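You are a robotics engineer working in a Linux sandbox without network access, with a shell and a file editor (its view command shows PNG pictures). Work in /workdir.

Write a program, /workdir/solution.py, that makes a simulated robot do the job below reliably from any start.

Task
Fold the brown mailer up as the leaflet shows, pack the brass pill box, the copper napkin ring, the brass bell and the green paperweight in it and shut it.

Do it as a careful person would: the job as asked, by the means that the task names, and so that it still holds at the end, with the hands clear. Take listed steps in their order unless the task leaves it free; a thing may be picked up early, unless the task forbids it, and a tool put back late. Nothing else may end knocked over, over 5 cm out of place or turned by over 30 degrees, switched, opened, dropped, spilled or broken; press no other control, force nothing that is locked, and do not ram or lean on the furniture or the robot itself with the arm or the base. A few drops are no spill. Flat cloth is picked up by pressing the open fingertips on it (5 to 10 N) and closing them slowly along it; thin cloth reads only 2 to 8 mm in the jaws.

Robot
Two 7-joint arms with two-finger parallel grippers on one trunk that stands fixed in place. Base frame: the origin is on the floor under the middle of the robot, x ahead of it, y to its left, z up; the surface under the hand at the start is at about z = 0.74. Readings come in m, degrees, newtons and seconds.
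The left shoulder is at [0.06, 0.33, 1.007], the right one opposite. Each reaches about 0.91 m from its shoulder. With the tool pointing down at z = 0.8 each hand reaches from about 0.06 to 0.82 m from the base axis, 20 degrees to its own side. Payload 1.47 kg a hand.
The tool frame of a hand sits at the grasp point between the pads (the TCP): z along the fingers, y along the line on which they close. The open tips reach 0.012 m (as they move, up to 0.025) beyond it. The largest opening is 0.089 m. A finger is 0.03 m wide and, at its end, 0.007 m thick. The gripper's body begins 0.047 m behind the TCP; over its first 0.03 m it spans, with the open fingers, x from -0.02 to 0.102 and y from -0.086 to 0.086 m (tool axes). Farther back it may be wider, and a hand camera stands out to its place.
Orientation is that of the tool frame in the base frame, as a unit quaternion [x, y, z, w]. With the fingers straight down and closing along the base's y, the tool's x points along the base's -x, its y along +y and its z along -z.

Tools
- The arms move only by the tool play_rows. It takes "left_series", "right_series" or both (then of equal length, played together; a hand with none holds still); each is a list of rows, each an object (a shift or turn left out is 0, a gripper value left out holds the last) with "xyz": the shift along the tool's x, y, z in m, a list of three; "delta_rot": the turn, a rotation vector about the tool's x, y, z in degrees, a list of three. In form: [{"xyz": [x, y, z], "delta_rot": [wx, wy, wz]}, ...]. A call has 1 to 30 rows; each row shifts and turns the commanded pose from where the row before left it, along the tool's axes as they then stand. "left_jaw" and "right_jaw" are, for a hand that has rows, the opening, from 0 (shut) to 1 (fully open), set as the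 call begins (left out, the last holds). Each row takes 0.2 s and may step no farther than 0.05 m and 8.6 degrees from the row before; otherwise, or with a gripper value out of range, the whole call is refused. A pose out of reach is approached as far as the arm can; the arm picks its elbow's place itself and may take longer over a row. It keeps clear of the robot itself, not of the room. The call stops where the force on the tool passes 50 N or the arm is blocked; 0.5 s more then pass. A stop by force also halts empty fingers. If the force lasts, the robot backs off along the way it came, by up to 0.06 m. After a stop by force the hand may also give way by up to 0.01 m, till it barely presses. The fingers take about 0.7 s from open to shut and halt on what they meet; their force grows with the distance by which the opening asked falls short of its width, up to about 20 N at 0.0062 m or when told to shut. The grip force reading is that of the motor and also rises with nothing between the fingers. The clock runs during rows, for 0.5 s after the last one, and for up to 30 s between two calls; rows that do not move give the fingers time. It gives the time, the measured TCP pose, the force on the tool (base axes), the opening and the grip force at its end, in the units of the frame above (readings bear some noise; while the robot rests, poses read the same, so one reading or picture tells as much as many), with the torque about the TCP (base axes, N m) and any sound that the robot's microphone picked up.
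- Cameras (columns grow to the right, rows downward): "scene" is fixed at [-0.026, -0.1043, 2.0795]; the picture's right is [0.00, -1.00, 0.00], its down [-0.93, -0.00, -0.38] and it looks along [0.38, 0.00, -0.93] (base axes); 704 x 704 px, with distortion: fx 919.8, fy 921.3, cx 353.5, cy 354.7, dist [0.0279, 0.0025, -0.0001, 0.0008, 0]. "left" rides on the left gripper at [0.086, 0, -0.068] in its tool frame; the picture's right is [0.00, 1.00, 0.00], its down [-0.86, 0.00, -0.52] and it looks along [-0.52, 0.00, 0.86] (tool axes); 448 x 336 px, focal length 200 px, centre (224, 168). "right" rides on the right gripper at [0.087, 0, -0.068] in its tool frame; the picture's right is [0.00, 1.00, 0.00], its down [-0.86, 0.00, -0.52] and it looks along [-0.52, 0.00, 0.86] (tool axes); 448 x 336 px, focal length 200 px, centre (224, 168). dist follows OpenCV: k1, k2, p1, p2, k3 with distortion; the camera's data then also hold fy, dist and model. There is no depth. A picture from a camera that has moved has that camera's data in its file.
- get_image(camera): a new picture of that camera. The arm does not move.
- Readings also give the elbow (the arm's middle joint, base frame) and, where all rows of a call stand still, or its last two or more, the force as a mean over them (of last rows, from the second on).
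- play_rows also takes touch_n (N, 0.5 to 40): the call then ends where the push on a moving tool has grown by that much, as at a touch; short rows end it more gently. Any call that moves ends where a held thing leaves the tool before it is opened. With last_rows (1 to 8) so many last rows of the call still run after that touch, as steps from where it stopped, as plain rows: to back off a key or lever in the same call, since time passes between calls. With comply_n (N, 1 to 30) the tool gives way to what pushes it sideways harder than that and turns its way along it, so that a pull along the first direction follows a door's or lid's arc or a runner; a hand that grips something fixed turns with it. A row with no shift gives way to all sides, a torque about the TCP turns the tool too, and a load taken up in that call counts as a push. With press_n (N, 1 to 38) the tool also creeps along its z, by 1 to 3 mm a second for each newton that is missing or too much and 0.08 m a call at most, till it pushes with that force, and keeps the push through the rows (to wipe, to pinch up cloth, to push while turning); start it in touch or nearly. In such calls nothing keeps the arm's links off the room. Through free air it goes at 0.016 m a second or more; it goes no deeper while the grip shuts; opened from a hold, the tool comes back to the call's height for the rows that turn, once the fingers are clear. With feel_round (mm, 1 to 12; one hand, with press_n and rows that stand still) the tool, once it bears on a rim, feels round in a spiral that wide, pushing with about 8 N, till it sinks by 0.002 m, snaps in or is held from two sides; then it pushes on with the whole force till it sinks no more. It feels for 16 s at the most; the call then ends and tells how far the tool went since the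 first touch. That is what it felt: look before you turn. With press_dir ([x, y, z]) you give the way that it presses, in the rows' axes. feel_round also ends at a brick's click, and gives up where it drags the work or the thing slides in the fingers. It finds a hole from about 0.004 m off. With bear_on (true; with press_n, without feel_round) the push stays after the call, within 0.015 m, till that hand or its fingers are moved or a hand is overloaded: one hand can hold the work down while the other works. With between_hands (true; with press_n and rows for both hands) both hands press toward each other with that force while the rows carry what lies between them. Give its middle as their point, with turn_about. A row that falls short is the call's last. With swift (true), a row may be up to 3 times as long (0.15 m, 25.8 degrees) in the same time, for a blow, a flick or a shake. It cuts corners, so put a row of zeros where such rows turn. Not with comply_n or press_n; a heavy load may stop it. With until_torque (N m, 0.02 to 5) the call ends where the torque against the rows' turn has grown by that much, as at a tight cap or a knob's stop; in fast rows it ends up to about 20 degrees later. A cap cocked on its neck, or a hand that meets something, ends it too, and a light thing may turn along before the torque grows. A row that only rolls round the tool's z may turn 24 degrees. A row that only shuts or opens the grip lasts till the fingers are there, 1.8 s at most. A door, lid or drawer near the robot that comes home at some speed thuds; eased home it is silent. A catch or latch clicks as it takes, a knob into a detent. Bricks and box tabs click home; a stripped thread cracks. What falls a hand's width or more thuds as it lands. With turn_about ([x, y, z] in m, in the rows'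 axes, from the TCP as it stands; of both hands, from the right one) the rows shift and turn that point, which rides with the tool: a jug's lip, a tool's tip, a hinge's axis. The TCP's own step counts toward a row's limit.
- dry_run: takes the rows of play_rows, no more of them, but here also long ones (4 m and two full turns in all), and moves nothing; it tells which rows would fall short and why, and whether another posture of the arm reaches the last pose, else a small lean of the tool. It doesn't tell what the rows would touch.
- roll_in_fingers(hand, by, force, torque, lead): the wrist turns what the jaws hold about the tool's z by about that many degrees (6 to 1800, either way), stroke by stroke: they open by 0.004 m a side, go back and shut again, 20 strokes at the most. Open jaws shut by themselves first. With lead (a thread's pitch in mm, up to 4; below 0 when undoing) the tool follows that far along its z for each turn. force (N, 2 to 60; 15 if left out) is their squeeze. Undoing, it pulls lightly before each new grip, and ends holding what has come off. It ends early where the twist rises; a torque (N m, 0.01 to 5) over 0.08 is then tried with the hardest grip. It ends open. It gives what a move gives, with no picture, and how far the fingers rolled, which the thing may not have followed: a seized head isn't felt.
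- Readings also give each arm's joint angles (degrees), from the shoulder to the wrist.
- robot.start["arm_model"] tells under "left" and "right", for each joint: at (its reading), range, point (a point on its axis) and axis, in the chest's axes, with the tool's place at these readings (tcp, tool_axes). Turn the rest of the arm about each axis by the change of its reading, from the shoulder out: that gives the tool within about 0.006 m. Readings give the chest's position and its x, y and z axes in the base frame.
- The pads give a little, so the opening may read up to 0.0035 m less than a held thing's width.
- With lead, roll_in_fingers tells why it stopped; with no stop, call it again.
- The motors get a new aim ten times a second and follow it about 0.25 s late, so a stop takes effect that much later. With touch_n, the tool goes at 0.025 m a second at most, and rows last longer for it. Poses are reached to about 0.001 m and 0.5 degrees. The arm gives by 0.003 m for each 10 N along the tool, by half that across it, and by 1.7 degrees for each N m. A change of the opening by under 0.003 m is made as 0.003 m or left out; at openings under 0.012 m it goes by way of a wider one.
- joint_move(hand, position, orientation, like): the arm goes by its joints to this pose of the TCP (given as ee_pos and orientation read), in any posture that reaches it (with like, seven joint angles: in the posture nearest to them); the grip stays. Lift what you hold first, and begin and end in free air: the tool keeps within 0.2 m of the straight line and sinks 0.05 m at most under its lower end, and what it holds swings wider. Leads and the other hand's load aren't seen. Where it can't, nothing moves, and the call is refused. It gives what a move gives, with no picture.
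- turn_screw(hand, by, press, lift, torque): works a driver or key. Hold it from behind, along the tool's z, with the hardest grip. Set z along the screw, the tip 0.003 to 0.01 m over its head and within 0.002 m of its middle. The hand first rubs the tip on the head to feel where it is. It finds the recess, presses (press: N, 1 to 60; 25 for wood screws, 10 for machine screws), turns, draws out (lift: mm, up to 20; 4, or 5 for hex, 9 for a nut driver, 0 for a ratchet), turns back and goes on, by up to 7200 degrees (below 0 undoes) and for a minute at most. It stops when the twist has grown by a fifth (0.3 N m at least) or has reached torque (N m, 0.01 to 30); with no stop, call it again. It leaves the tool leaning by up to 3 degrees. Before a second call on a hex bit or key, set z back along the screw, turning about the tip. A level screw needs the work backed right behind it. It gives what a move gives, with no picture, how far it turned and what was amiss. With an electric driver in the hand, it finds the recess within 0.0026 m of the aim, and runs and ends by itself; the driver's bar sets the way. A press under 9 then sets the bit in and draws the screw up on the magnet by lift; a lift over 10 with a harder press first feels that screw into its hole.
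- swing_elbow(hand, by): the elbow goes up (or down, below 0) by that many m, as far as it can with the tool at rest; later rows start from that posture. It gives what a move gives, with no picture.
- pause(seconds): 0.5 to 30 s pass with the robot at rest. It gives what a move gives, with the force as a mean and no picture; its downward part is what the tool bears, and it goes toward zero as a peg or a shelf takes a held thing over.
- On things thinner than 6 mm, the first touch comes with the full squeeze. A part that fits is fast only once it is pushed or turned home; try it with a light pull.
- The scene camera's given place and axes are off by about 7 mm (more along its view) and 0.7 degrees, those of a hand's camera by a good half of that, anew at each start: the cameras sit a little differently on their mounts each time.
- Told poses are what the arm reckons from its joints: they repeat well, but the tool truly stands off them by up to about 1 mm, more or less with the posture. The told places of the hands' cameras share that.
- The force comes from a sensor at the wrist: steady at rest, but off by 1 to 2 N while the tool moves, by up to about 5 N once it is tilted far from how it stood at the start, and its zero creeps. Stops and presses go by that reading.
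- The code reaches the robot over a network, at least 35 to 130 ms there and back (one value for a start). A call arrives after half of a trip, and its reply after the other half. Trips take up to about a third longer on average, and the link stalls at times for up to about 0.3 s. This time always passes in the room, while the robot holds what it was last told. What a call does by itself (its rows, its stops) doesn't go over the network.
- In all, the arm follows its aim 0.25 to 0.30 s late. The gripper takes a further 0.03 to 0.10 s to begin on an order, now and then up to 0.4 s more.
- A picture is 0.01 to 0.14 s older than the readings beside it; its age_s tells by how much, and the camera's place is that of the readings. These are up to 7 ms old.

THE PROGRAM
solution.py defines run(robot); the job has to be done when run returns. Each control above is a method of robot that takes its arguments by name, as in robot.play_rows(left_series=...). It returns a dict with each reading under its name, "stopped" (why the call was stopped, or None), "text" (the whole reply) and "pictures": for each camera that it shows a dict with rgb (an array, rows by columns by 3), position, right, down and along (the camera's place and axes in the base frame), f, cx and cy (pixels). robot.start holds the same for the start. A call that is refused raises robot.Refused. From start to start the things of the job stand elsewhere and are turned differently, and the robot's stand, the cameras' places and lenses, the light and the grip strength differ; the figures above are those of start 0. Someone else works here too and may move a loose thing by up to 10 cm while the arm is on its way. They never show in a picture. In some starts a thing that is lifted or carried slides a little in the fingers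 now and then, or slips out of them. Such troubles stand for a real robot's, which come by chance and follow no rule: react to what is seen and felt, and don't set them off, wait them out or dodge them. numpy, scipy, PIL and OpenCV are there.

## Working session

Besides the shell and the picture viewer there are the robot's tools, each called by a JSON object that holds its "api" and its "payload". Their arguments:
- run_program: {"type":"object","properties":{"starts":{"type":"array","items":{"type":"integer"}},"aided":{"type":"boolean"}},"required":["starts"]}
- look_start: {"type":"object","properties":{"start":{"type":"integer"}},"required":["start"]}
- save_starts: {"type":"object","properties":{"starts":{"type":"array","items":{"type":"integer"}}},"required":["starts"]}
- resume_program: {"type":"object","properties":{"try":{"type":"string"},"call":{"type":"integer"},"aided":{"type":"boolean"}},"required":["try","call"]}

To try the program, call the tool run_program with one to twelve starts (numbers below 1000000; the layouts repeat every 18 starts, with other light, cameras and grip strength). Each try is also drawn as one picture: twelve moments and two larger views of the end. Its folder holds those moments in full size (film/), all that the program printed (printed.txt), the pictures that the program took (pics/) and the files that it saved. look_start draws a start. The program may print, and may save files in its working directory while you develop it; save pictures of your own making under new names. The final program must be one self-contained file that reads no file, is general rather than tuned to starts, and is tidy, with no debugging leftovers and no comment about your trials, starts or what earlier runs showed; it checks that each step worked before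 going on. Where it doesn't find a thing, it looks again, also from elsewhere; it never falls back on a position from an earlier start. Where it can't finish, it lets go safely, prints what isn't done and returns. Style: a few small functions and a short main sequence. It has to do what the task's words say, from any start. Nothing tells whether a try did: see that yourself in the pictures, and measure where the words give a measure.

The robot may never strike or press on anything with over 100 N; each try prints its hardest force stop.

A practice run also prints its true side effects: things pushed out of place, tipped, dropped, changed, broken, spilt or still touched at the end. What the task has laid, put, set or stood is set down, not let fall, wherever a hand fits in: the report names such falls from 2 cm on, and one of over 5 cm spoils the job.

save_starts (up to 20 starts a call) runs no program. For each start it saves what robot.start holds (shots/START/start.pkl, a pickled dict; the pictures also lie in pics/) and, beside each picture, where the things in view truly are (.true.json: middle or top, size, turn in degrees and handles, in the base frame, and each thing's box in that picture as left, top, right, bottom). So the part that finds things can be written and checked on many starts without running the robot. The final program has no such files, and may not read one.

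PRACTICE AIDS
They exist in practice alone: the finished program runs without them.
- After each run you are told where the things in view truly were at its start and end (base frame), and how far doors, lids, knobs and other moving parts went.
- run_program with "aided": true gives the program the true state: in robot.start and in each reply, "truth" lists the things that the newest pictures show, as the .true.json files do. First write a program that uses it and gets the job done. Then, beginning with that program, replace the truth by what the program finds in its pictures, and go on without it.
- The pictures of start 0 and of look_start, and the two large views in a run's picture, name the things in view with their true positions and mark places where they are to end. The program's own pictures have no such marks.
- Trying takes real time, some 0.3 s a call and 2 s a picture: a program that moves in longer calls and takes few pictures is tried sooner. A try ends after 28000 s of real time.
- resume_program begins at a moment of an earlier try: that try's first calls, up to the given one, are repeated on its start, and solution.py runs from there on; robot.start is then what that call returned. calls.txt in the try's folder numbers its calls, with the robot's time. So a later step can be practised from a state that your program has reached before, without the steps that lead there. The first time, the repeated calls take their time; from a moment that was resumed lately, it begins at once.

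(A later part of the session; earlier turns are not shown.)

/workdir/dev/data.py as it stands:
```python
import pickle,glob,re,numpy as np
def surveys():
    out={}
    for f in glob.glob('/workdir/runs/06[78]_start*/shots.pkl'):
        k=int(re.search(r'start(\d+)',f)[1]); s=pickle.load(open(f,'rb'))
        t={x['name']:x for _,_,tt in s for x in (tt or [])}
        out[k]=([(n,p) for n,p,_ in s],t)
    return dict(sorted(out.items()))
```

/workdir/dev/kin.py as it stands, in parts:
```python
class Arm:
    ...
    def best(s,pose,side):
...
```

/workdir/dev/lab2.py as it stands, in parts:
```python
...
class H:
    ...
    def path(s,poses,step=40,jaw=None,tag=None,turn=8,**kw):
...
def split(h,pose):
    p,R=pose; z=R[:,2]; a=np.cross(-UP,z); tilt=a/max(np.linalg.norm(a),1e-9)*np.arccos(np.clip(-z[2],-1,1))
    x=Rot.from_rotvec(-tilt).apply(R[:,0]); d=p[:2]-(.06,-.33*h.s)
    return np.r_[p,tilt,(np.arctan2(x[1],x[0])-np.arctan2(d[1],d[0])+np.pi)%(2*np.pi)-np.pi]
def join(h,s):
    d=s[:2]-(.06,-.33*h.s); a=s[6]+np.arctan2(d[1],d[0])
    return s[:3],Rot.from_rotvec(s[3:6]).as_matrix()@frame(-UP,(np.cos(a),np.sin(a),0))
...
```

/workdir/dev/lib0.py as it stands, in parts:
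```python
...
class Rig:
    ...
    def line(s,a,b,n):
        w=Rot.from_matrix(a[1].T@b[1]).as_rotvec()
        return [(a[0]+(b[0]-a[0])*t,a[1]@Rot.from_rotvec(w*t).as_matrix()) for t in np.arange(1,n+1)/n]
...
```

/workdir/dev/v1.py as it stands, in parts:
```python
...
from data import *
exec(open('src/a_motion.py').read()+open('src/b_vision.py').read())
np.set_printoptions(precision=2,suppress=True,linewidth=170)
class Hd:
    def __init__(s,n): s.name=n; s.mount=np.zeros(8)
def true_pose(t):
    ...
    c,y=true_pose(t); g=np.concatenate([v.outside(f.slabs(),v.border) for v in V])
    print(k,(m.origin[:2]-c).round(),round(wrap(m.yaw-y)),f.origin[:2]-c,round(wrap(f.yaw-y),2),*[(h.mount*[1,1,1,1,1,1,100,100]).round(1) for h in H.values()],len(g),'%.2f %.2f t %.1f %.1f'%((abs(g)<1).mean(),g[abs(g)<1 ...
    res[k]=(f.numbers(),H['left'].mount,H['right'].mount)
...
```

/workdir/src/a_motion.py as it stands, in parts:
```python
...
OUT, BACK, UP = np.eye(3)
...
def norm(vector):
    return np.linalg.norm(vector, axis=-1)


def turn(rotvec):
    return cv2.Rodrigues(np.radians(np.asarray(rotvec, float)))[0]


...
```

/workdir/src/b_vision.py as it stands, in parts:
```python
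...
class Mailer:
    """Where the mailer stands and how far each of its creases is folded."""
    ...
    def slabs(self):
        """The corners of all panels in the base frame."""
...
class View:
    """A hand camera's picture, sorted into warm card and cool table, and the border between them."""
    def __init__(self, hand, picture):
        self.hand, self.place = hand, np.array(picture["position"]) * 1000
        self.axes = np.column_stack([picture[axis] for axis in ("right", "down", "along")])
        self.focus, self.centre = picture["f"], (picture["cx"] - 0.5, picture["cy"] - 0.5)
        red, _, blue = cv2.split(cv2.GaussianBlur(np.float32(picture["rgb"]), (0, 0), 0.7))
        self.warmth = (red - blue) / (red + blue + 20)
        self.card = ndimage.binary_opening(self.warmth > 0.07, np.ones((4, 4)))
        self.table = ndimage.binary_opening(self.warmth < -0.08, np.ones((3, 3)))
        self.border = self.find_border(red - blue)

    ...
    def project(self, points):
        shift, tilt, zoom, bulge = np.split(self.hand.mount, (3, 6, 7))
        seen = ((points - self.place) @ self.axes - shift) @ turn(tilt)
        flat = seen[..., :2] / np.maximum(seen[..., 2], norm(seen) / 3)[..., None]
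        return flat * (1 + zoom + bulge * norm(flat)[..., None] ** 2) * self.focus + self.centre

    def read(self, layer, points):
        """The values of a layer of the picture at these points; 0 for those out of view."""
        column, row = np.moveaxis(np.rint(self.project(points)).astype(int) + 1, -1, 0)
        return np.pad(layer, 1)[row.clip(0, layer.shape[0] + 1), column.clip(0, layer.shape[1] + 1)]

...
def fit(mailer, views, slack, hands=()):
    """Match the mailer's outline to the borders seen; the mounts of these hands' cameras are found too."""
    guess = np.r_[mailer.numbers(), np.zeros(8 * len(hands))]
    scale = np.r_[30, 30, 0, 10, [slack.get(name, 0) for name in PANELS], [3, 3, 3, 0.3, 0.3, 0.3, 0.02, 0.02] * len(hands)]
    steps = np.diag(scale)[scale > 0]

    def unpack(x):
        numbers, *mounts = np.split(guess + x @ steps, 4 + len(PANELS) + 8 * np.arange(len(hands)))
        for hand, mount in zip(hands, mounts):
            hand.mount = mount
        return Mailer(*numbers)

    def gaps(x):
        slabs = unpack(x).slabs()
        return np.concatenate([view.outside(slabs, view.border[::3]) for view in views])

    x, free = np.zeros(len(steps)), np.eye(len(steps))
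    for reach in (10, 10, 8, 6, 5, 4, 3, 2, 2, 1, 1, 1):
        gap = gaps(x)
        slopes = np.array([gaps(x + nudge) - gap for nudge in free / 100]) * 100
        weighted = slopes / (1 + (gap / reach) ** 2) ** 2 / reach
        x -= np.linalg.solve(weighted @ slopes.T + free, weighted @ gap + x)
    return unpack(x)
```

```bash
cd /workdir && python3 - <<'E'
s=open('src/b_vision.py').read()
s=s.replace('''        shift, tilt, zoom, bulge = np.split(self.hand.mount, (3, 6, 7))
        seen = ((points - self.place) @ self.axes - shift) @ turn(tilt)
        flat = seen[..., :2] / np.maximum(seen[..., 2], norm(seen) / 3)[..., None]
        return flat * (1 + zoom + bulge * norm(flat)[..., None] ** 2) * self.focus + self.centre
''','''        shift, tilt, zoom = np.split(self.hand.mount, (3, 6))
        seen = ((points - self.place) @ self.axes - shift) @ turn(tilt)
        return seen[..., :2] / np.maximum(seen[..., 2:], 10) * (1 + zoom) * self.focus + self.centre
''')
s=s.replace("np.zeros(8 * len(hands))","np.zeros(7 * len(hands))").replace("0.3, 0.02, 0.02]","0.3, 0.006]").replace("8 * np.arange","7 * np.arange")
open('src/b_vision.py','w').write(s)
E
sed -i 's/np.zeros(8)/np.zeros(7)/; s/1,100,100/1,100/' dev/v1.py; OMP_NUM_THREADS=1 python3 dev/v1.py >/dev/null; cat > dev/v4.py <<'E'
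import sys; sys.path.insert(0,'dev')
from v1 import *
S=surveys(); C=pickle.load(open('/tmp/cal.pkl','rb'))
ITEMS=['brass pill box','copper napkin ring','brass bell','green paperweight']
rows=[]
for it in ITEMS:
    a=[];b=[]
    for k in S:
        H={n:Hd(n) for n in('left','right')}; H['left'].mount,H['right'].mount=C[k][1:]
        c=np.array(S[k][1][it]['centre'])*1000; best=None
        for n,p in S[k][0]:
            v=View(H[n],p); q=v.project(c)
            if 30<q[0]<418 and 30<q[1]<190 and (best is None or norm(c-v.place)<best[0]): best=(norm(c-v.place),v,p,q)
        if best is None: a.append(np.zeros((130,130,3),np.uint8)); b.append(a[-1]); continue
        _,v,p,q=best; x,y=np.int32(q); crop=lambda im:cv2.resize(im[y-26:y+26,x-26:x+26],(130,130),interpolation=cv2.INTER_NEAREST)
        a.append(crop(p['rgb'])); r,g,bl=cv2.split(cv2.GaussianBlur(np.float32(p['rgb']),(0,0),.7))
        cool=(bl-r)/np.median((bl-r)[v.table])
        b.append(crop(np.uint8(np.dstack([(cool<.15)*255,(cool<.3)*255,(cool<.45)*255]))))
    rows+=[np.hstack(a),np.hstack(b)]
cv2.imwrite('/tmp/a.png',np.vstack(rows)[...,::-1])
E
python3 dev/v4.py
```

```text
(no output)
```

View /tmp/a.png

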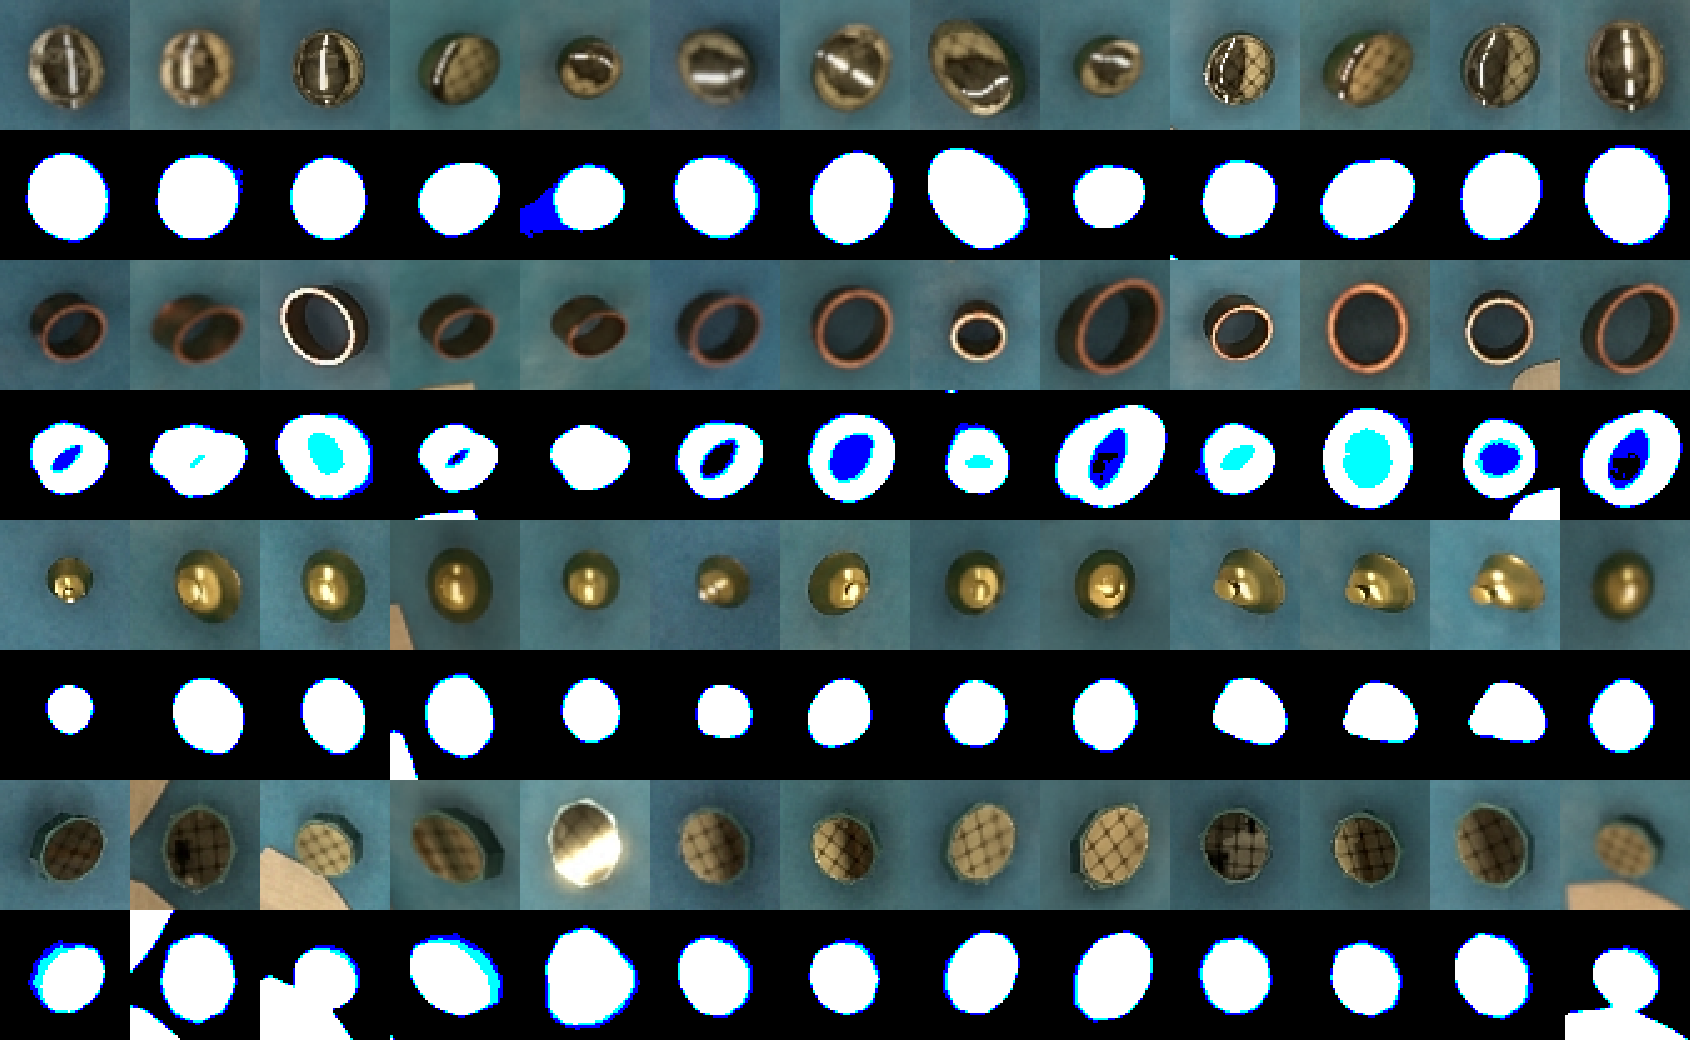

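```bash
cd /workdir && python3 - <<'E'
s=open('src/b_vision.py').read()
s=s.replace('''        red, _, blue = cv2.split(cv2.GaussianBlur(np.float32(picture["rgb"]), (0, 0), 0.7))
        self.warmth = (red - blue) / (red + blue + 20)
        self.card = ndimage.binary_opening(self.warmth > 0.07, np.ones((4, 4)))
        self.table = ndimage.binary_opening(self.warmth < -0.08, np.ones((3, 3)))
''','''        red, green, blue = cv2.split(cv2.GaussianBlur(np.float32(picture["rgb"]), (0, 0), 0.7))
        warmth, self.yellow = ((colour - blue) / (colour + blue + 20) for colour in (red, green))
        self.card = ndimage.binary_opening(warmth > 0.07, np.ones((4, 4)))
        usual = np.median(np.r_[(blue - red)[warmth < -0.1], 40])
        self.table = ndimage.binary_opening((warmth < -0.05) & (blue - red > 0.27 * usual), np.ones((3, 3)))
''')
s+='''

GRID = np.moveaxis(np.mgrid[150:1000:2, -650:650:2, :1], 0, -1)[:, :, 0]
Ware = namedtuple("Ware", "p is_bell")


def wares_in(view, mailer):
    """The round things of a ware's size that stand on the table."""
    places = GRID + (mailer.origin[2] + 11) * UP
    covered = np.uint8(view.table)
    for corners in view.project(mailer.slabs()):
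        cv2.fillConvexPoly(covered, cv2.convexHull(np.int32(corners.round())), 1)
    solid = cv2.morphologyEx(1 - view.read(covered, places), cv2.MORPH_OPEN, np.ones((3, 3)))
    holes = ndimage.label(1 - solid)[0]
    solid[np.bincount(holes.ravel())[holes] < 300] = 1
    solid = cv2.morphologyEx(solid, cv2.MORPH_OPEN, cv2.getStructuringElement(cv2.MORPH_ELLIPSE, (13, 13)))
    _, blobs, sizes, _ = cv2.connectedComponentsWithStats(solid)
    spots = [places[blobs == blob] for blob, size in enumerate(sizes) if size[4] > 220 and max(size[2:4]) < 40]
    return [Ware(spot.mean(0), view.read(view.yellow, spot).mean()) for spot in spots]
'''
open('src/b_vision.py','w').write(s)
E
cat > dev/v5.py <<'E'
import sys; sys.path.insert(0,'dev')
from v1 import *
S=surveys(); C=pickle.load(open('/tmp/cal.pkl','rb'))
ITEMS=['brass pill box','copper napkin ring','brass bell','green paperweight']
E={i:[] for i in range(4)}; ims=[]
for k in S:
    H={n:Hd(n) for n in('left','right')}; H['left'].mount,H['right'].mount=C[k][1:]; m=Mailer(*C[k][0])
    T=np.array([S[k][1][i]['centre'][:2] for i in ITEMS])*1000; seen=[]; free=0; fp=[]
    for n,p in S[k][0]:
        v=View(H[n],p); s=''; free=free|v.read(v.table,GRID+740*UP)
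        for w in wares_in(v,m):
            d=norm(T-w.p[:2]); i=d.argmin(); r=(w.p-v.place); tan=norm(r[:2])/-r[2]
            if d[i]<20: s+=str(i); e=w.p[:2]-T[i]; E[i].append((tan,e@r[:2]/norm(r[:2]),d[i],w.is_bell))
            else: fp.append((w.p[:2].round().tolist(),round(tan,1)))
        seen.append(''.join(sorted(s)) or '-')
    print(k,*seen,fp)
    im=np.uint8(np.dstack([free*150]*3)); cv2.circle(im,(325,(455-150)//2),140,(0,255,255),2)
    for x in(300,400,500,600,700): cv2.line(im,(0,(x-150)//2),(650,(x-150)//2),(0,0,255),1)
    for y in(-400,0,400): cv2.line(im,((y+650)//2,0),((y+650)//2,500),(0,0,255),1)
    im=cv2.resize(im[::-1,::-1],None,fx=.5,fy=.5,interpolation=cv2.INTER_AREA); cv2.putText(im,str(k),(5,20),0,.6,(0,255,255),2); ims.append(im)
for i in E:
    e=np.array(E[i]); near=e[e[:,0]<1]; print(ITEMS[i],len(e),len(near),'radial/tan',np.polyfit(near[:,0],near[:,1],1),'err',np.percentile(near[:,2],[50,90,100]),'yellow',np.percentile(near[:,3],[0,50,100]))
ims+=[ims[0]*0]*2
cv2.imwrite('/tmp/a.png',np.vstack([np.hstack(ims[i:i+5]) for i in(0,5,10)]))
E
OMP_NUM_THREADS=1 python3 dev/v1.py | cut -c1-42; OMP_NUM_THREADS=1 python3 dev/v5.py
```

```text
0 [-1.  2.] -2 [0.17 0.16] -0.02 [-1.7 -1.
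1 [ 2. -1.] -1 [-0.12 -0.64] -0.05 [-1.7 -
2 [1. 2.] -2 [-0.17 -0.74] -0.04 [ 3.5  2.
3 [ 2. -2.] 3 [ 0.36 -0.26] 0.13 [ 0.1  2.
4 [1. 7.] 2 [0.17 0.99] 0.07 [ 1.5  4.1  3
5 [ 1. -8.] 2 [-0.2   0.74] -0.05 [-2.1 -0
8 [ 1. -6.] 1 [0.93 0.88] -0.12 [ 0.7 -0.6
10 [4. 4.] -1 [-1.17  0.93] 0.07 [-1.8  1.
12 [-3.  8.] -2 [0.34 0.41] -0.03 [ 2.3 -2
13 [-3.  7.] -1 [-0.28 -0.83] 0.0 [-1.4  1
15 [0. 3.] 3 [-0.99  0.55] -0.05 [-5.4 -3.
16 [-9.  1.] -2 [-0.96  0.06] 0.16 [ 0.9 -
17 [-5. -4.] 1 [-0.14 -0.71] 0.01 [ 3.3  1
0 01 23 0 23 0 23 0123 02 []
1 0 23 0 23 0 23 01 023 []
2 01 23 01 23 01 2 023 023 []
3 0 23 0 23 - 2 01 023 []
4 0 123 0 23 03 23 123 23 []
5 01 23 01 23 0 23 0123 023 []
8 01 23 01 23 01 23 0123 023 []
10 01 23 01 23 01 2 23 23 []
12 01 23 01 23 0 2 123 23 []
13 01 23 01 23 01 3 023 023 []
15 01 23 01 23 1 3 0123 023 []
16 01 23 01 23 01 3 013 023 []
17 01 23 01 23 0 2 0123 023 []
brass pill box 57 47 radial/tan [-0.33  1.27] err [1.3  2.28 2.81] yellow [0.09 0.14 0.18]
copper napkin ring 36 33 radial/tan [2.68 2.42] err [4.24 5.12 5.67] yellow [0.02 0.08 0.13]
brass bell 59 48 radial/tan [-6.89 -1.29] err [4.51 6.05 8.08] yellow [0.2  0.24 0.26]
green paperweight 58 45 radial/tan [2.73 0.22] err [1.85 2.87 3.33] yellow [0.08 0.16 0.21]
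```

View /tmp/a.png

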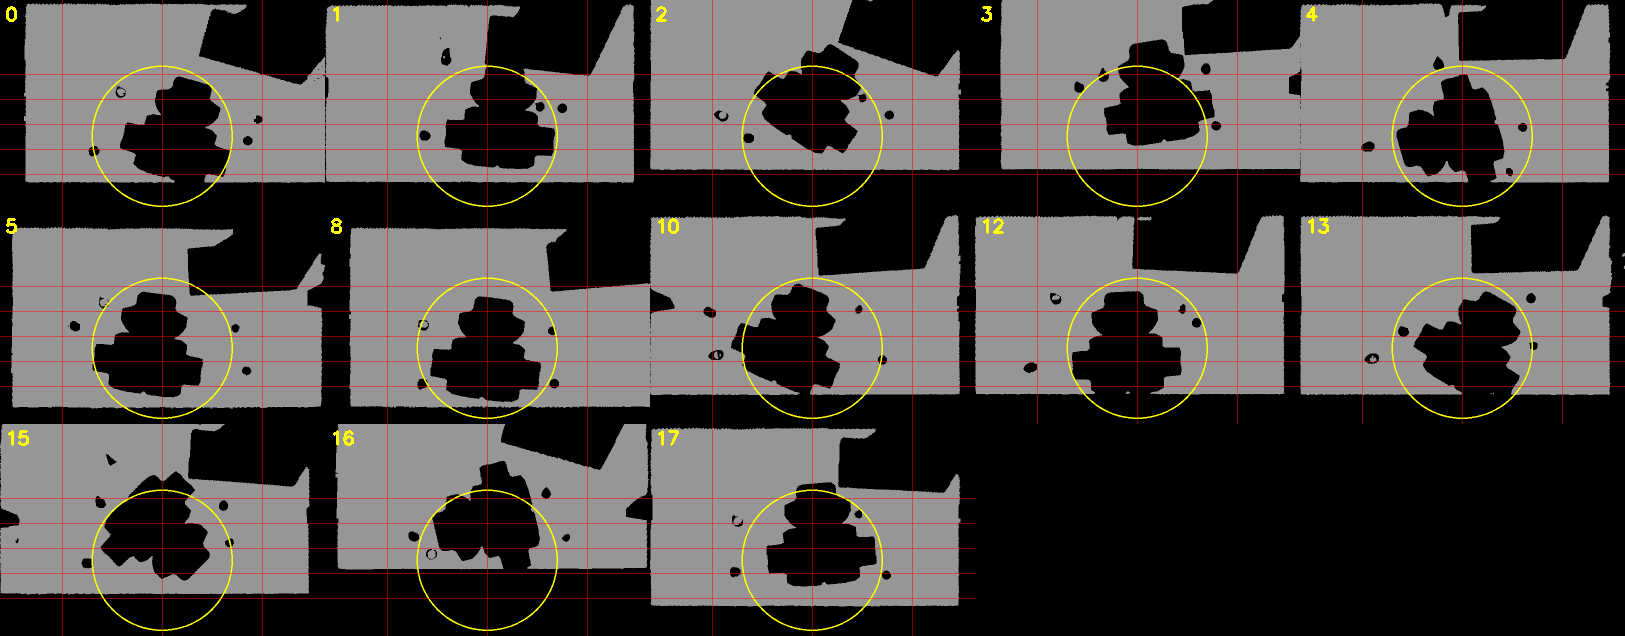

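```bash
cd /workdir && cat > dev/v6.py <<'E'
import sys,json; sys.path.insert(0,'dev')
from v1 import *
S=surveys(); C=pickle.load(open('/tmp/cal.pkl','rb'))
for k in list(S)[5:]:
    H={n:Hd(n) for n in('left','right')}; H['left'].mount,H['right'].mount=C[k][1:]; m=Mailer(*C[k][0])
    t=S[k][1]['copper napkin ring']; T=np.array(t['centre'][:2])*1000
    print(k,t['yaw'],*[((w.p[:2]-T).round(1).tolist(),(w.p-v.place)[:2].round().tolist()) for n,p in S[k][0] for v in [View(H[n],p)] for w in wares_in(v,m) if norm(w.p[:2]-T)<20])
E
python3 dev/v6.py; ls runs/061_start17/pics | head -50 | tr '\n' ' '; python3 -c "
import pickle
for i in range(18):
    import json,glob
    t=json.load(open(glob.glob(f'shots/{i}/pics/*scene.true.json')[0])); t=t['things'] if isinstance(t,dict) else t
    print(i,[(x['name'].split()[-1],[round(c*1000) for c in x['centre'][:2]])+((x['yaw'],) if x['name']=='brown mailer' else ()) for x in t if 'centre' in x and 'now' not in x])
" | tr -d "'()"
```

```text
5 -73.0 ([3.3, 0.9], [294.0, 64.0]) ([3.1, 1.1], [161.0, 61.0]) ([3.7, -2.7], [188.0, -86.0])
8 61.0 ([5.2, 2.2], [207.0, 85.0]) ([3.1, 3.0], [71.0, 82.0]) ([-0.2, 2.7], [-23.0, 60.0]) ([4.4, -1.8], [99.0, -65.0])
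10 23.0 ([1.0, 4.7], [87.0, 211.0]) ([-1.8, 4.7], [-49.0, 206.0]) ([-3.6, 4.2], [-143.0, 183.0])
12 129.0 ([3.5, 2.4], [310.0, 155.0]) ([3.5, 3.0], [177.0, 153.0]) ([3.6, -0.3], [204.0, 6.0])
13 110.0 ([2.2, 3.9], [72.0, 187.0]) ([0.4, 3.8], [-62.0, 183.0]) ([-1.4, 3.3], [-156.0, 160.0])
15 -7.0 ([3.1, 4.1], [104.0, 131.0]) ([-1.3, 4.3], [-34.0, 126.0]) ([-3.3, 2.7], [-127.0, 103.0]) ([0.2, -1.6], [-6.0, -22.0])
16 103.0 ([2.8, 1.3], [138.0, 53.0]) ([-0.2, 1.2], [2.0, 49.0]) ([-2.6, 0.2], [-92.0, 26.0]) ([0.5, -3.3], [30.0, -98.0])
17 92.0 ([4.4, 1.4], [269.0, 128.0]) ([3.1, 2.1], [134.0, 126.0]) ([4.3, -1.0], [163.0, -20.0])
531_left.json 531_left.png 532_right.json 532_right.png 533_scene.json 533_scene.png 539_left.json 539_left.png 540_right.json 540_right.png 541_scene.json 541_scene.png 543_left.json 543_left.png 544_right.json 544_right.png 545_scene.json 545_scene.png 547_left.json 547_left.png 548_right.json 548_right.png 549_scene.json 549_scene.png 553_left.json 553_left.png 554_right.json 554_right.png 555_scene.json 555_scene.png 558_left.json 558_left.png 559_right.json 559_right.png 560_scene.json 560_scene.png 562_left.json 562_left.png 563_right.json 563_right.png 564_scene.json 564_scene.png 566_left.json 566_left.png 567_right.json 567_right.png 568_scene.json 568_scene.png 570_left.json 570_left.png 0 [mailer, [401, -52], -106.0, box, [395, 271], ring, [628, 167], bell, [435, -343], paperweight, [519, -374]]
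1 [mailer, [448, -49], -95.0, box, [457, 248], ring, [759, 166], bell, [566, -300], paperweight, [570, -210]]
2 [mailer, [549, 28], -124.0, box, [446, 253], ring, [533, 357], bell, [539, -308], paperweight, [603, -199]]
3 [mailer, [548, -88], -80.0, box, [646, 232], ring, [692, 135], bell, [495, -316], paperweight, [713, -273]]
4 [mailer, [479, -27], 16.0, box, [412, 369], ring, [738, 95], bell, [490, -242], paperweight, [314, -187]]
5 [mailer, [389, 58], -98.0, box, [541, 345], ring, [633, 234], bell, [364, -337], paperweight, [531, -288], leaflet, [768, -315]]
6 [mailer, [470, -44], -79.0, box, [466, 224], ring, [555, 220], bell, [437, -351], paperweight, [639, -302]]
7 [mailer, [412, 24], -91.0, box, [402, 344], ring, [633, 324], bell, [414, -265], paperweight, [666, -212]]
8 [mailer, [369, 6], -97.0, box, [313, 256], ring, [544, 254], bell, [313, -269], paperweight, [522, -256]]
9 [mailer, [503, 32], -90.0, box, [368, 261], ring, [635, 288], bell, [603, -317], paperweight, [495, -286]]
10 [mailer, [426, 106], -113.0, box, [597, 401], ring, [428, 376], bell, [408, -280], paperweight, [606, -184]]
11 [mailer, [367, 10], -90.0, box, [605, 221], ring, [496, 245], bell, [344, -344], paperweight, [459, -334]]
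12 [mailer, [393, 42], -88.0, box, [379, 420], ring, [649, 324], bell, [555, -237], paperweight, [606, -178]]
13 [mailer, [403, -17], -119.0, box, [521, 235], ring, [413, 354], bell, [654, -274], paperweight, [463, -282]]
14 [mailer, [409, -5], -90.0, box, [638, 195], ring, [369, 322], bell, [583, -387], paperweight, [589, -281]]
15 [mailer, [620, 57], 135.0, box, [683, 246], ring, [443, 297], bell, [672, -246], paperweight, [522, -268]]
16 [mailer, [629, -71], 14.0, box, [548, 292], ring, [478, 223], bell, [720, -236], paperweight, [541, -310]]
17 [mailer, [475, -36], -85.0, box, [407, 306], ring, [607, 298], bell, [394, -298], paperweight, [634, -183]]
```

```bash
cd /workdir && for i in 9 10 11 12 13 14 15 16 17; do echo "--- e$i"; cat dev/e$i.py | cut -c1-230; done; python3 -c "
import pickle
d=pickle.load(open('shots/17/start.pkl','rb')); print(d['arm_model']['right']['range'])"
```

```text
--- e9
def run(robot):
    g=Lab(robot)
    L=dict(z=unit((sd(30),0,-cd(30))),x=(0,1,0))
    g.jm('left',(-10,25,80),**L,jaw=0)
    t=3.5
    A=dict(z=unit((-0.0,sd(t),-cd(t))),x=(1,0,0),op=88.8,off=(0,44.4,0))
    u=40
    g.jm('right',(u,-125,80),**A,jaw=88.8)
    g.mv('right',(u,-122,10),**A)
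    g.mv('right',(u,-122,-5),**A,touch_n=2,step=0.002,tag='table')
    w=g.pt('right')[2]-1
    g.mv('left',(-10,25,5),**L)
    g.bear('left',(0,0,32),3)
    g.play({'right':[g.P('right',(u,-59-r*cd(a),w+r*sd(a)),**A) for a,r in ((0,56),(0,44))]}); g.show('right')
    g.angles(('right',))
    g.play({'right':[g.P('right',(u,-59-r*cd(a),w+r*sd(a)),**A) for a,r in ((15,43),(35,43),(55,44),(70,45))]}); g.show('right')
    g.angles(('right',))
    g.mv('right',(u,-122,70),**A,tag='back')
    g.angles(('right',))
    robot.pause(seconds=10)
    g.angles(('right',))
    def arc(a,r=45):
        t=max(0,25-a*0.4)
        return g.P('right',(60,-59-r*cd(a),r*sd(a)),z=unit((-sd(25),sd(t),-cd(t))),x=(1,0,0),off=(0,-4,0))
    g.mv('right',(u,-125,90),**A,jaw=0)
    g.go({'right':arc(40,110)}); g.go({'right':arc(10,80)}); g.go({'right':arc(15)}); g.show('right')
    a0=15
    for a1 in(45,60,75,90,15,90,120,20,120,150,30):
        g.play({'right':[arc(a) for a in np.linspace(a0,a1,2+abs(a1-a0)//8)[1:]]}); a0=a1
        F=g.F('right'); p=g.pt('right'); print(a1,p.round(1),F.round(1),'torque',round(((p[1]+59)*F[2]-p[2]*F[1])/1000,3))
        g.angles(('right',))
    robot.pause(seconds=20)
    g.angles(('right','scene'))
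--- e10
def run(robot):
    g=Lab(robot)
    L=dict(z=unit((sd(30),0,-cd(30))),x=(0,1,0))
    g.jm('left',(-10,25,80),**L,jaw=0)
    t=3.5
    A=dict(z=unit((-0.0,sd(t),-cd(t))),x=(1,0,0),op=88.8,off=(0,44.4,0))
    u=30
    g.jm('right',(u,-125,80),**A,jaw=88.8)
    for L in (dict(z=unit((sd(30),0,-cd(30))),x=(0,1,0)),dict(z=unit((sd(15),-sd(15),-cd(20))),x=(0,1,0)),dict(z=unit((0,-sd(25),-cd(25))),x=(0,1,0))):
        g.mv('left',(20,35,30),**L)
        g.mv('left',(20,35,-5),**L,touch_n=3)
        g.bear('left',(0,0,25),3)
        g.mv('right',(u,-120,10),**A)
        g.mv('right',(u,-120,-5),**A,touch_n=2,step=0.002,tag='table')
        w=g.pt('right')[2]-0.3
        for v in (-113,-110,-107,-107,-104,-101,-101,-95):
            g.mv('right',(u,v,w),**A); print(v,g.pt('right').round(1),g.F('right').round(1),'L',g.pt('left').round(1),g.F('left').round(1))
        g.mv('right',(u,-125,20),**A)
        g.mv('left',(20,35,30),**L)
        g.angles(('right',)); g.c,g.M=g.box()
--- e11
def run(robot):
    g=Lab(robot)
    L=dict(z=unit((sd(30),0,-cd(30))),x=(0,1,0))
    g.jm('left',(-10,25,40),**L,jaw=0)
    def sh(t): print(t,g.pt('left').round(1),g.F('left').round(1),[l for l in g.last['text'].split('\n') if not re.match('(clock|left_|right_|chest|left joints|right joints)',l)])
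    for d in (4,7,12):
        g.mv('left',(-10,25,8),**L)
        g.mv('left',(-10,25,4.5-d),**L,step=.004); sh(d)
        g.play({'left':[g.cmd['left']]}); sh('zero')
        g.play({'left':[g.cmd['left']],'right':[g.cmd['right']]}); sh('both')
        g.play({'right':[g.cmd['right']]}); sh('other')
        g.mv('left',(-10,25,30),**L); sh('up')
        g.jm('left',(-10,25,40),**L)
    g.mv('left',(-10,25,-5),**L,touch_n=3)
    g.hold('left',25); sh('hold')
    g.play({'right':[g.cmd['right']]}); sh('other')
    p,R=g.cmd['left']; f=g.force('left'); f[2]=0
    g.play({'left':[(p+f*.0009,R)]*3},press_n=25,bear_on=True,press_dir=(R.T@-UP).tolist()); sh('trim')
    g.play({'right':[g.cmd['right']]}); sh('other')
    g.play({'left':[g.cmd['left']]}); sh('zero')
    g.mv('left',(-10,25,30),**L); sh('up')
--- e12
def run(robot):
    g=G(robot)
    front_wall(g,g.R,g.L)
    wing(g,g.R,g.L)
--- e13
def run(robot):
    g=G(robot); g.look('left','right')
    g.L.set(cam='out',out=15); g.L.mv(20,0,60); g.L.set(cam='out',out=22); g.L.hold(45,0,28)
    side_up2(g,g.L,g.R)
    g.L.release(60)
    ear_clamp(g,g.L)
    side_roll(g,g.L,g.R)
--- e14
def run(robot):
    g=G(robot); g.look('left','right')
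    A=g.R; B=g.L; cams=[A.n,B.n]
    A.shift(0,0,70); A.set(cam='out',out=20).jm(60,-60,140)
    grab_front(g,A)
    B.set(cam='out',out=20)
    B.path([B.P(150,20,150)],jaw=0); B.path([B.P(116,30,125)])
    for v in (55,65,75,85,92):
        B.mv(116,v,125,step=10,tag=v); g.angles(cams)
    B.mv(116,30,125); B.mv(200,0,125); g.angles(cams)
    side2(g,A,B)
    roll4(g,A,B)
    drop_front(g,A); g.look('left','right','scene')
--- e15
def run(robot):
    g=G(robot); g.look('left','right','scene')
    A=g.R; B=g.L; cams=[A.n,B.n]
    g.truth['brass bell']=dict(centre=[.392,-.377,.751],size=[.038])
    swing(A,A.set(cam='in',back=-13).P(200,-60,260))
    pack(g,A,'green paperweight',-31,27,2.5,260); pack(g,A,'brass bell',31,27)
    g.look('right'); swing(A,A.P(220,-40,150,cam='in')); g.look('left','right','scene')
--- e16
def run(robot):
    g=G(robot); A=g.R; A.set(op=42); A.P(0,0,0)
    g.pic('right'); p0,R0=g.cmd['right']
    def at(h,**k): A.path([(p0+UP*(h-6.5)/1000,R0)],**k)
    def shake():
        p,R=g.cmd['right']; A.path([(p+(0,.1,0),R@Rot.from_euler('z',20,degrees=True).as_matrix()),(p,R)]*2,tag='shake'); g.pic('right'); print(g.truth['brass bell'],A.pt())
    for h,op in ((28,0),(26,0),(24,0)):
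        print('---',h,op)
        at(h); A.jaw(op,5,tag='grip'); g.pic('right'); at(h+15,tag='up'); shake(); at(h,step=5,tag='down'); A.jaw(60)
--- e17
def run(robot):
    g=G(robot); A=g.R; A.set(cam='front',back=-13,op=42); A.P(0,0,0)
    A.shift(0,0,20.5); A.jaw(0,4); A.shift(0,0,120); swing(A,A.P(60,-35,135)); A.path([A.P(31,15,100),A.P(31,27,75),A.P(31,27,35),A.P(31,27,30)],step=15); A.jaw(30)
    A.path([A.P(31,27,75),A.P(60,-35,135)]); swing(A,A.P(220,-40,150,cam='in')); g.look('left','right','scene')
    wings(g)
[[-175.0, 175.0], [-116.0, 118.0], [-175.0, 175.0], [-3.0, 181.0], [-175.0, 175.0], [-95.0, 178.0], [-175.0, 175.0]]
```

```bash
cd /workdir && python3 - <<'E'
import json,glob
t=json.load(open(glob.glob('shots/5/pics/*scene.true.json')[0])); t=t['things'] if isinstance(t,dict) else t
print([x for x in t if 'leaflet' in x['name']]); print([x['name'] for x in t])
E
grep -h ANG runs/032_start17/printed.txt | tail -2; grep -h ANG runs/051_start17/printed.txt | tail -2;  grep -h ANG runs/056_start17/printed.txt | tail -2; grep -h ANG runs/061_start17/printed.txt | tail -1;  tail -32 runs/065_start17/printed.txt | cut -c1-200; cat runs/066_start17/printed.txt | cut -c1-200
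```

```text
[{'name': 'leaflet', 'centre': [0.768, -0.315, 0.873], 'size': [0.42, 0.193, 0.265], 'yaw': -87.0, 'tilt': 0, 'foot_top_z': [0.74, 1.005], 'box': [392, 118, 710, 493]}]
['brown mailer', 'brass pill box', 'brown mailer inside', 'copper napkin ring', 'brass bell', 'green paperweight', 'brown mailer right back ear', 'brown mailer right lid wing', 'brown mailer right inner wall', 'brown mailer left outer wall', 'brown mailer left wall top', 'brown mailer left back ear', 'brown mailer left inner wall', 'brown mailer right wall top', 'leaflet', 'brown mailer left front ear']
   ANG bw=56 fw=58 lbe=82 lfe=81 rbe=115 rfe=118 riw=68 row=103 rwt=9 [0.481, -0.05, 0.741] -88.0 0
   ANG bw=58 fw=57 lbe=82 lfe=81 rbe=119 rfe=124 riw=70 row=105 rwt=11 [0.481, -0.05, 0.741] -88.0 0
   ANG lbe=83 lfe=81 llw=19 riw=109 row=90 rwt=70 [0.487, -0.047, 0.741] -91.0 0
   ANG lbe=82 lfe=81 llw=19 rfe=90 riw=89 row=90 rwt=90 [0.488, -0.046, 0.741] -91.0 0
   ANG fw=88 lbe=90 lfe=90 liw=100 llw=-4 low=90 lwt=80 rfe=90 riw=89 row=90 rwt=90 [0.489, -0.046, 0.741] -91.0 0
   ANG fw=89 lbe=90 lfe=90 liw=89 llw=-4 low=90 lwt=90 row=90 rwt=90 [0.488, -0.046, 0.741] -91.0 0
   ANG lbe=90 lfe=90 liw=89 llw=92 low=90 lwt=90 rbe=90 rfe=90 riw=89 rlw=91 row=90 rwt=90 [0.489, -0.044, 0.741] -91.0 0
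   ANG lfe=90 liw=89 llw=92 low=90 lwt=90 rfe=90 riw=89 rlw=91 row=90 rwt=90 [0.489, -0.044, 0.741] -91.0 0
wall r [101.6   0.8  57. ] F [-0.8 -0.5  3. ] op 59.7 t 462.3 [ 33  11 -18 134  48  38  67]
held r [101.2   1.1  56.5] F [ 0.5 -3.4 12.2] op 61.2 t 463.1 [ 33  12 -18 133  49  39  66]
held r [100.8   1.   56.4] F [ 0.2 -3.1 15.9] op 61.2 t 463.9 [ 33  12 -18 133  49  39  66]
pinch l [ 48.2  56.  198.2] F [-0.3  0.3 -0.4] op 3.2 t 471.5 [ 28  18 -17 116  82  69  51]
48 l [ 48.1  38.  190.2] F [ 0.3 -1.3  1.1] op 3.2 t 473.7 [ 31   9 -14 134 110  58 -14]
   ANG bw=90 fw=89 lbe=90 liw=89 llw=92 lwt=90 l=2 rfe=90 riw=89 rlw=91 row=90 rwt=90 tf=46 [0.489, -0.044, 0.742] -91.0 0
96 l [ 48.8  32.  171.6] F [ 0.9 -2.6  1.6] op 3.2 t 476.0 [ 28  20 -14 140 129  84 -77]
   ANG bw=89 fw=89 liw=89 llw=92 lwt=90 l=4 rlw=91 row=90 rwt=90 tf=93 [0.49, -0.044, 0.741] -91.0 0
   ANG bw=90 fw=89 llw=92 low=90 lwt=90 l=2 rfe=90 riw=89 rlw=91 row=90 rwt=90 tf=47 [0.49, -0.044, 0.741] -91.0 0
45 l [  0.8  36.6 201.7] F [ 0.4  0.1 -0.1] op 49.9 t 486.2 [ 38  30  -1  77   1  73 126]
   ANG bw=90 fw=89 liw=89 llw=92 lwt=90 l=2 rfe=90 riw=89 rlw=91 row=90 rwt=90 tf=47 [0.49, -0.044, 0.741] -91.0 0
55 l [  0.1  18.3 191.7] F [0.8 0.4 0.9] op 49.9 t 487.9 [ 39  27  -1  83   0  70 127]
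   ANG bw=91 fw=89 liw=89 llw=92 lwt=90 l=6 rlw=91 row=90 rwt=90 tf=56 [0.49, -0.044, 0.741] -91.0 0
66 l [  0.1   2.4 180.1] F [0.8 1.1 1.4] op 49.9 t 488.9 [ 40  24  -1  89   0  67 128]
   ANG bw=91 fw=89 liw=89 llw=92 lwt=90 l=11 rlw=91 row=90 rwt=90 tf=66 [0.49, -0.044, 0.741] -91.0 0
80 l [  0.2  -6.5 168.9] F [0.2 0.7 2.2] op 49.9 t 489.8 [ 40  24  -1  92   0  64 129]
   ANG bw=91 fw=89 lfe=90 liw=89 llw=92 low=90 lwt=90 l=16 rlw=91 row=90 rwt=90 tf=77 [0.49, -0.044, 0.741] -91.0 0
95 l [  0.2 -10.9 157.5] F [ 0.8 -0.2  3.7] op 50.5 t 490.7 [ 41  24  -1  94   0  63 129]
   ANG bw=91 fw=89 lfe=90 liw=89 llw=92 low=90 lwt=90 l=18 rlw=91 row=90 rwt=90 tf=90 [0.49, -0.044, 0.741] -91.0 0
110 l [  0.1 -11.2 145.9] F [ 1.3 -1.   4.9] op 50.5 t 491.8 [ 41  24  -1  95   0  61 129]
   ANG bw=91 fw=89 lfe=90 liw=89 llw=92 low=90 lwt=90 l=21 rlw=91 row=90 rwt=90 tf=106 [0.49, -0.044, 0.741] -91.0 0
60 l [  0.2 -18.2 131.7] F [-0.2  1.1  3.1] op 38.9 t 493.2 [ 41  23   0  99   0  58 130]
   ANG bw=91 fw=89 lfe=90 liw=89 llw=92 low=90 lwt=90 l=26 rlw=91 row=90 rwt=90 tf=116 [0.49, -0.044, 0.741] -91.0 0
50 l [ -0.5 -29.5 117.4] F [-0.5  0.   4.4] op 41.5 t 494.7 [ 44  20  -1 107  -4  50 134]
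   ANG bw=91 fw=90 lfe=90 liw=89 llw=92 low=90 lwt=90 l=36 rlw=91 row=90 rwt=90 tf=116 [0.49, -0.044, 0.741] -91.0 0
40 l [ -0.8 -38.1 100.8] F [ 0.9 -0.9  3.7] op 43.5 t 496.2 [ 47  18  -3 114  -9  42 140]
   ANG bw=91 fw=90 lfe=90 liw=89 llw=92 low=90 lwt=90 l=47 rlw=91 row=90 rwt=90 tf=117 [0.49, -0.044, 0.741] -91.0 0
30 l [ -0.9 -43.8  83.8] F [-0.  -1.2  4.6] op 46.7 t 497.7 [ 50  17  -5 119 -16  34 148]
   ANG bw=91 fw=90 liw=89 llw=92 low=90 lwt=90 l=56 riw=89 rlw=91 row=90 rwt=90 tf=117 [0.49, -0.044, 0.741] -91.0 0
22 l [ -0.9 -46.5  69.3] F [-0.1 -2.2  4.1] op 50.8 t 499.2 [ 54  17  -8 123 -25  28 156]
   ANG bw=91 fw=90 lfe=90 liw=89 llw=92 low=90 lwt=90 l=64 rfe=90 riw=89 rlw=91 row=90 rwt=90 tf=115 [0.49, -0.044, 0.741] -91.0 0
   ANG bw=91 fw=90 lfe=90 liw=89 llw=92 lwt=90 l=64 rfe=90 riw=89 rlw=91 row=90 rwt=90 tf=115 [0.49, -0.044, 0.741] -91.0 0
15 l [ -0.8 -50.3  57.2] F [-0.2 -3.5  4.2] op 50.8 t 500.3 [ 55  19  -9 123 -26  27 158]
   ANG bw=90 fw=90 lfe=90 liw=89 llw=92 low=90 lwt=90 l=76 rfe=90 riw=89 rlw=91 row=90 rwt=90 tf=112 [0.49, -0.044, 0.741] -91.0 0
[-1.0105 -1.4977 75.1807]
open l [ 0.3  0.6 72.1] F [1.8 1.5 2.5] op 71.9 t 501.7 [ 42  24   2 110  -1  47 134]
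   ANG bw=91 fw=89 lfe=90 liw=89 llw=92 low=90 lwt=90 l=77 rfe=90 riw=89 rlw=91 row=90 rwt=90 tf=99 [0.487, -0.042, 0.741] -90.0 0
70 l [ 1.  -2.5 69.5] F [-0.2  1.9  2.4] op 72.5 t 502.6 [ 42  23   2 111  -1  46 134]
   ANG bw=91 fw=89 lfe=90 liw=89 llw=92 low=90 lwt=90 l=80 riw=89 rlw=91 row=90 rwt=90 tf=98 [0.487, -0.042, 0.741] -90.0 0
66 l [ 0.9 -3.3 64.8] F [0.4 0.6 2.9] op 71.9 t 503.6 [ 42  24   2 111  -2  45 134]
   ANG bw=91 fw=89 lfe=90 liw=89 llw=92 low=90 lwt=90 l=85 riw=89 rlw=91 row=90 rwt=90 tf=94 [0.487, -0.042, 0.741] -90.0 0
62 l [ 1.1 -2.7 61.1] F [ 0.4 -0.   3.4] op 71.9 t 504.5 [ 42  24   2 111  -2  45 134]
   ANG bw=91 fw=89 lfe=90 liw=89 llw=92 low=90 lwt=90 l=89 riw=89 rlw=91 row=90 rwt=90 tf=91 [0.487, -0.042, 0.741] -90.0 0
59 l [ 1.2 -2.7 58.8] F [0.7 0.2 4. ] op 71.9 t 505.4 [ 42  24   2 111  -2  44 134]
   ANG bw=91 fw=89 lfe=90 liw=89 llw=92 low=90 lwt=90 l=91 riw=89 rlw=91 row=90 rwt=90 tf=88 [0.487, -0.042, 0.741] -90.0 0
56 l [ 1.2 -1.1 57.9] F [1.3 1.4 6.6] op 72.8 t 506.4 [ 42  24   1 111  -2  44 134]
   ANG bw=91 fw=89 lfe=90 liw=89 llw=92 low=90 lwt=90 l=91 riw=89 rlw=91 row=90 rwt=90 tf=88 [0.487, -0.042, 0.741] -90.0 0
53 l [ 1.   0.5 56.9] F [1.3 2.4 8.1] op 73.1 t 507.3 [ 42  24   1 111  -2  44 134]
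   ANG bw=91 fw=89 lfe=90 liw=89 llw=92 low=90 lwt=90 l=91 riw=89 rlw=91 row=90 rwt=90 tf=88 [0.487, -0.042, 0.741] -90.0 0
   ANG bw=91 fw=89 lfe=90 liw=89 llw=92 low=90 lwt=90 l=91 riw=89 rlw=91 row=90 rwt=90 tf=88 [0.487, -0.042, 0.741] -90.0 0
   stopped: stopped in row 2 (right hand): the held thing left the tool; the commanded pose is now the
   ANG bw=91 fw=89 liw=89 llw=92 low=90 lwt=90 l=91 riw=89 rlw=91 row=90 rwt=90 tf=88 [0.487, -0.042, 0.741] -90.0 0
   ANG bw=91 fw=89 liw=89 llw=92 low=90 lwt=90 l=91 riw=89 rlw=91 row=90 rwt=90 tf=88 [0.487, -0.042, 0.741] -90.0 0
```

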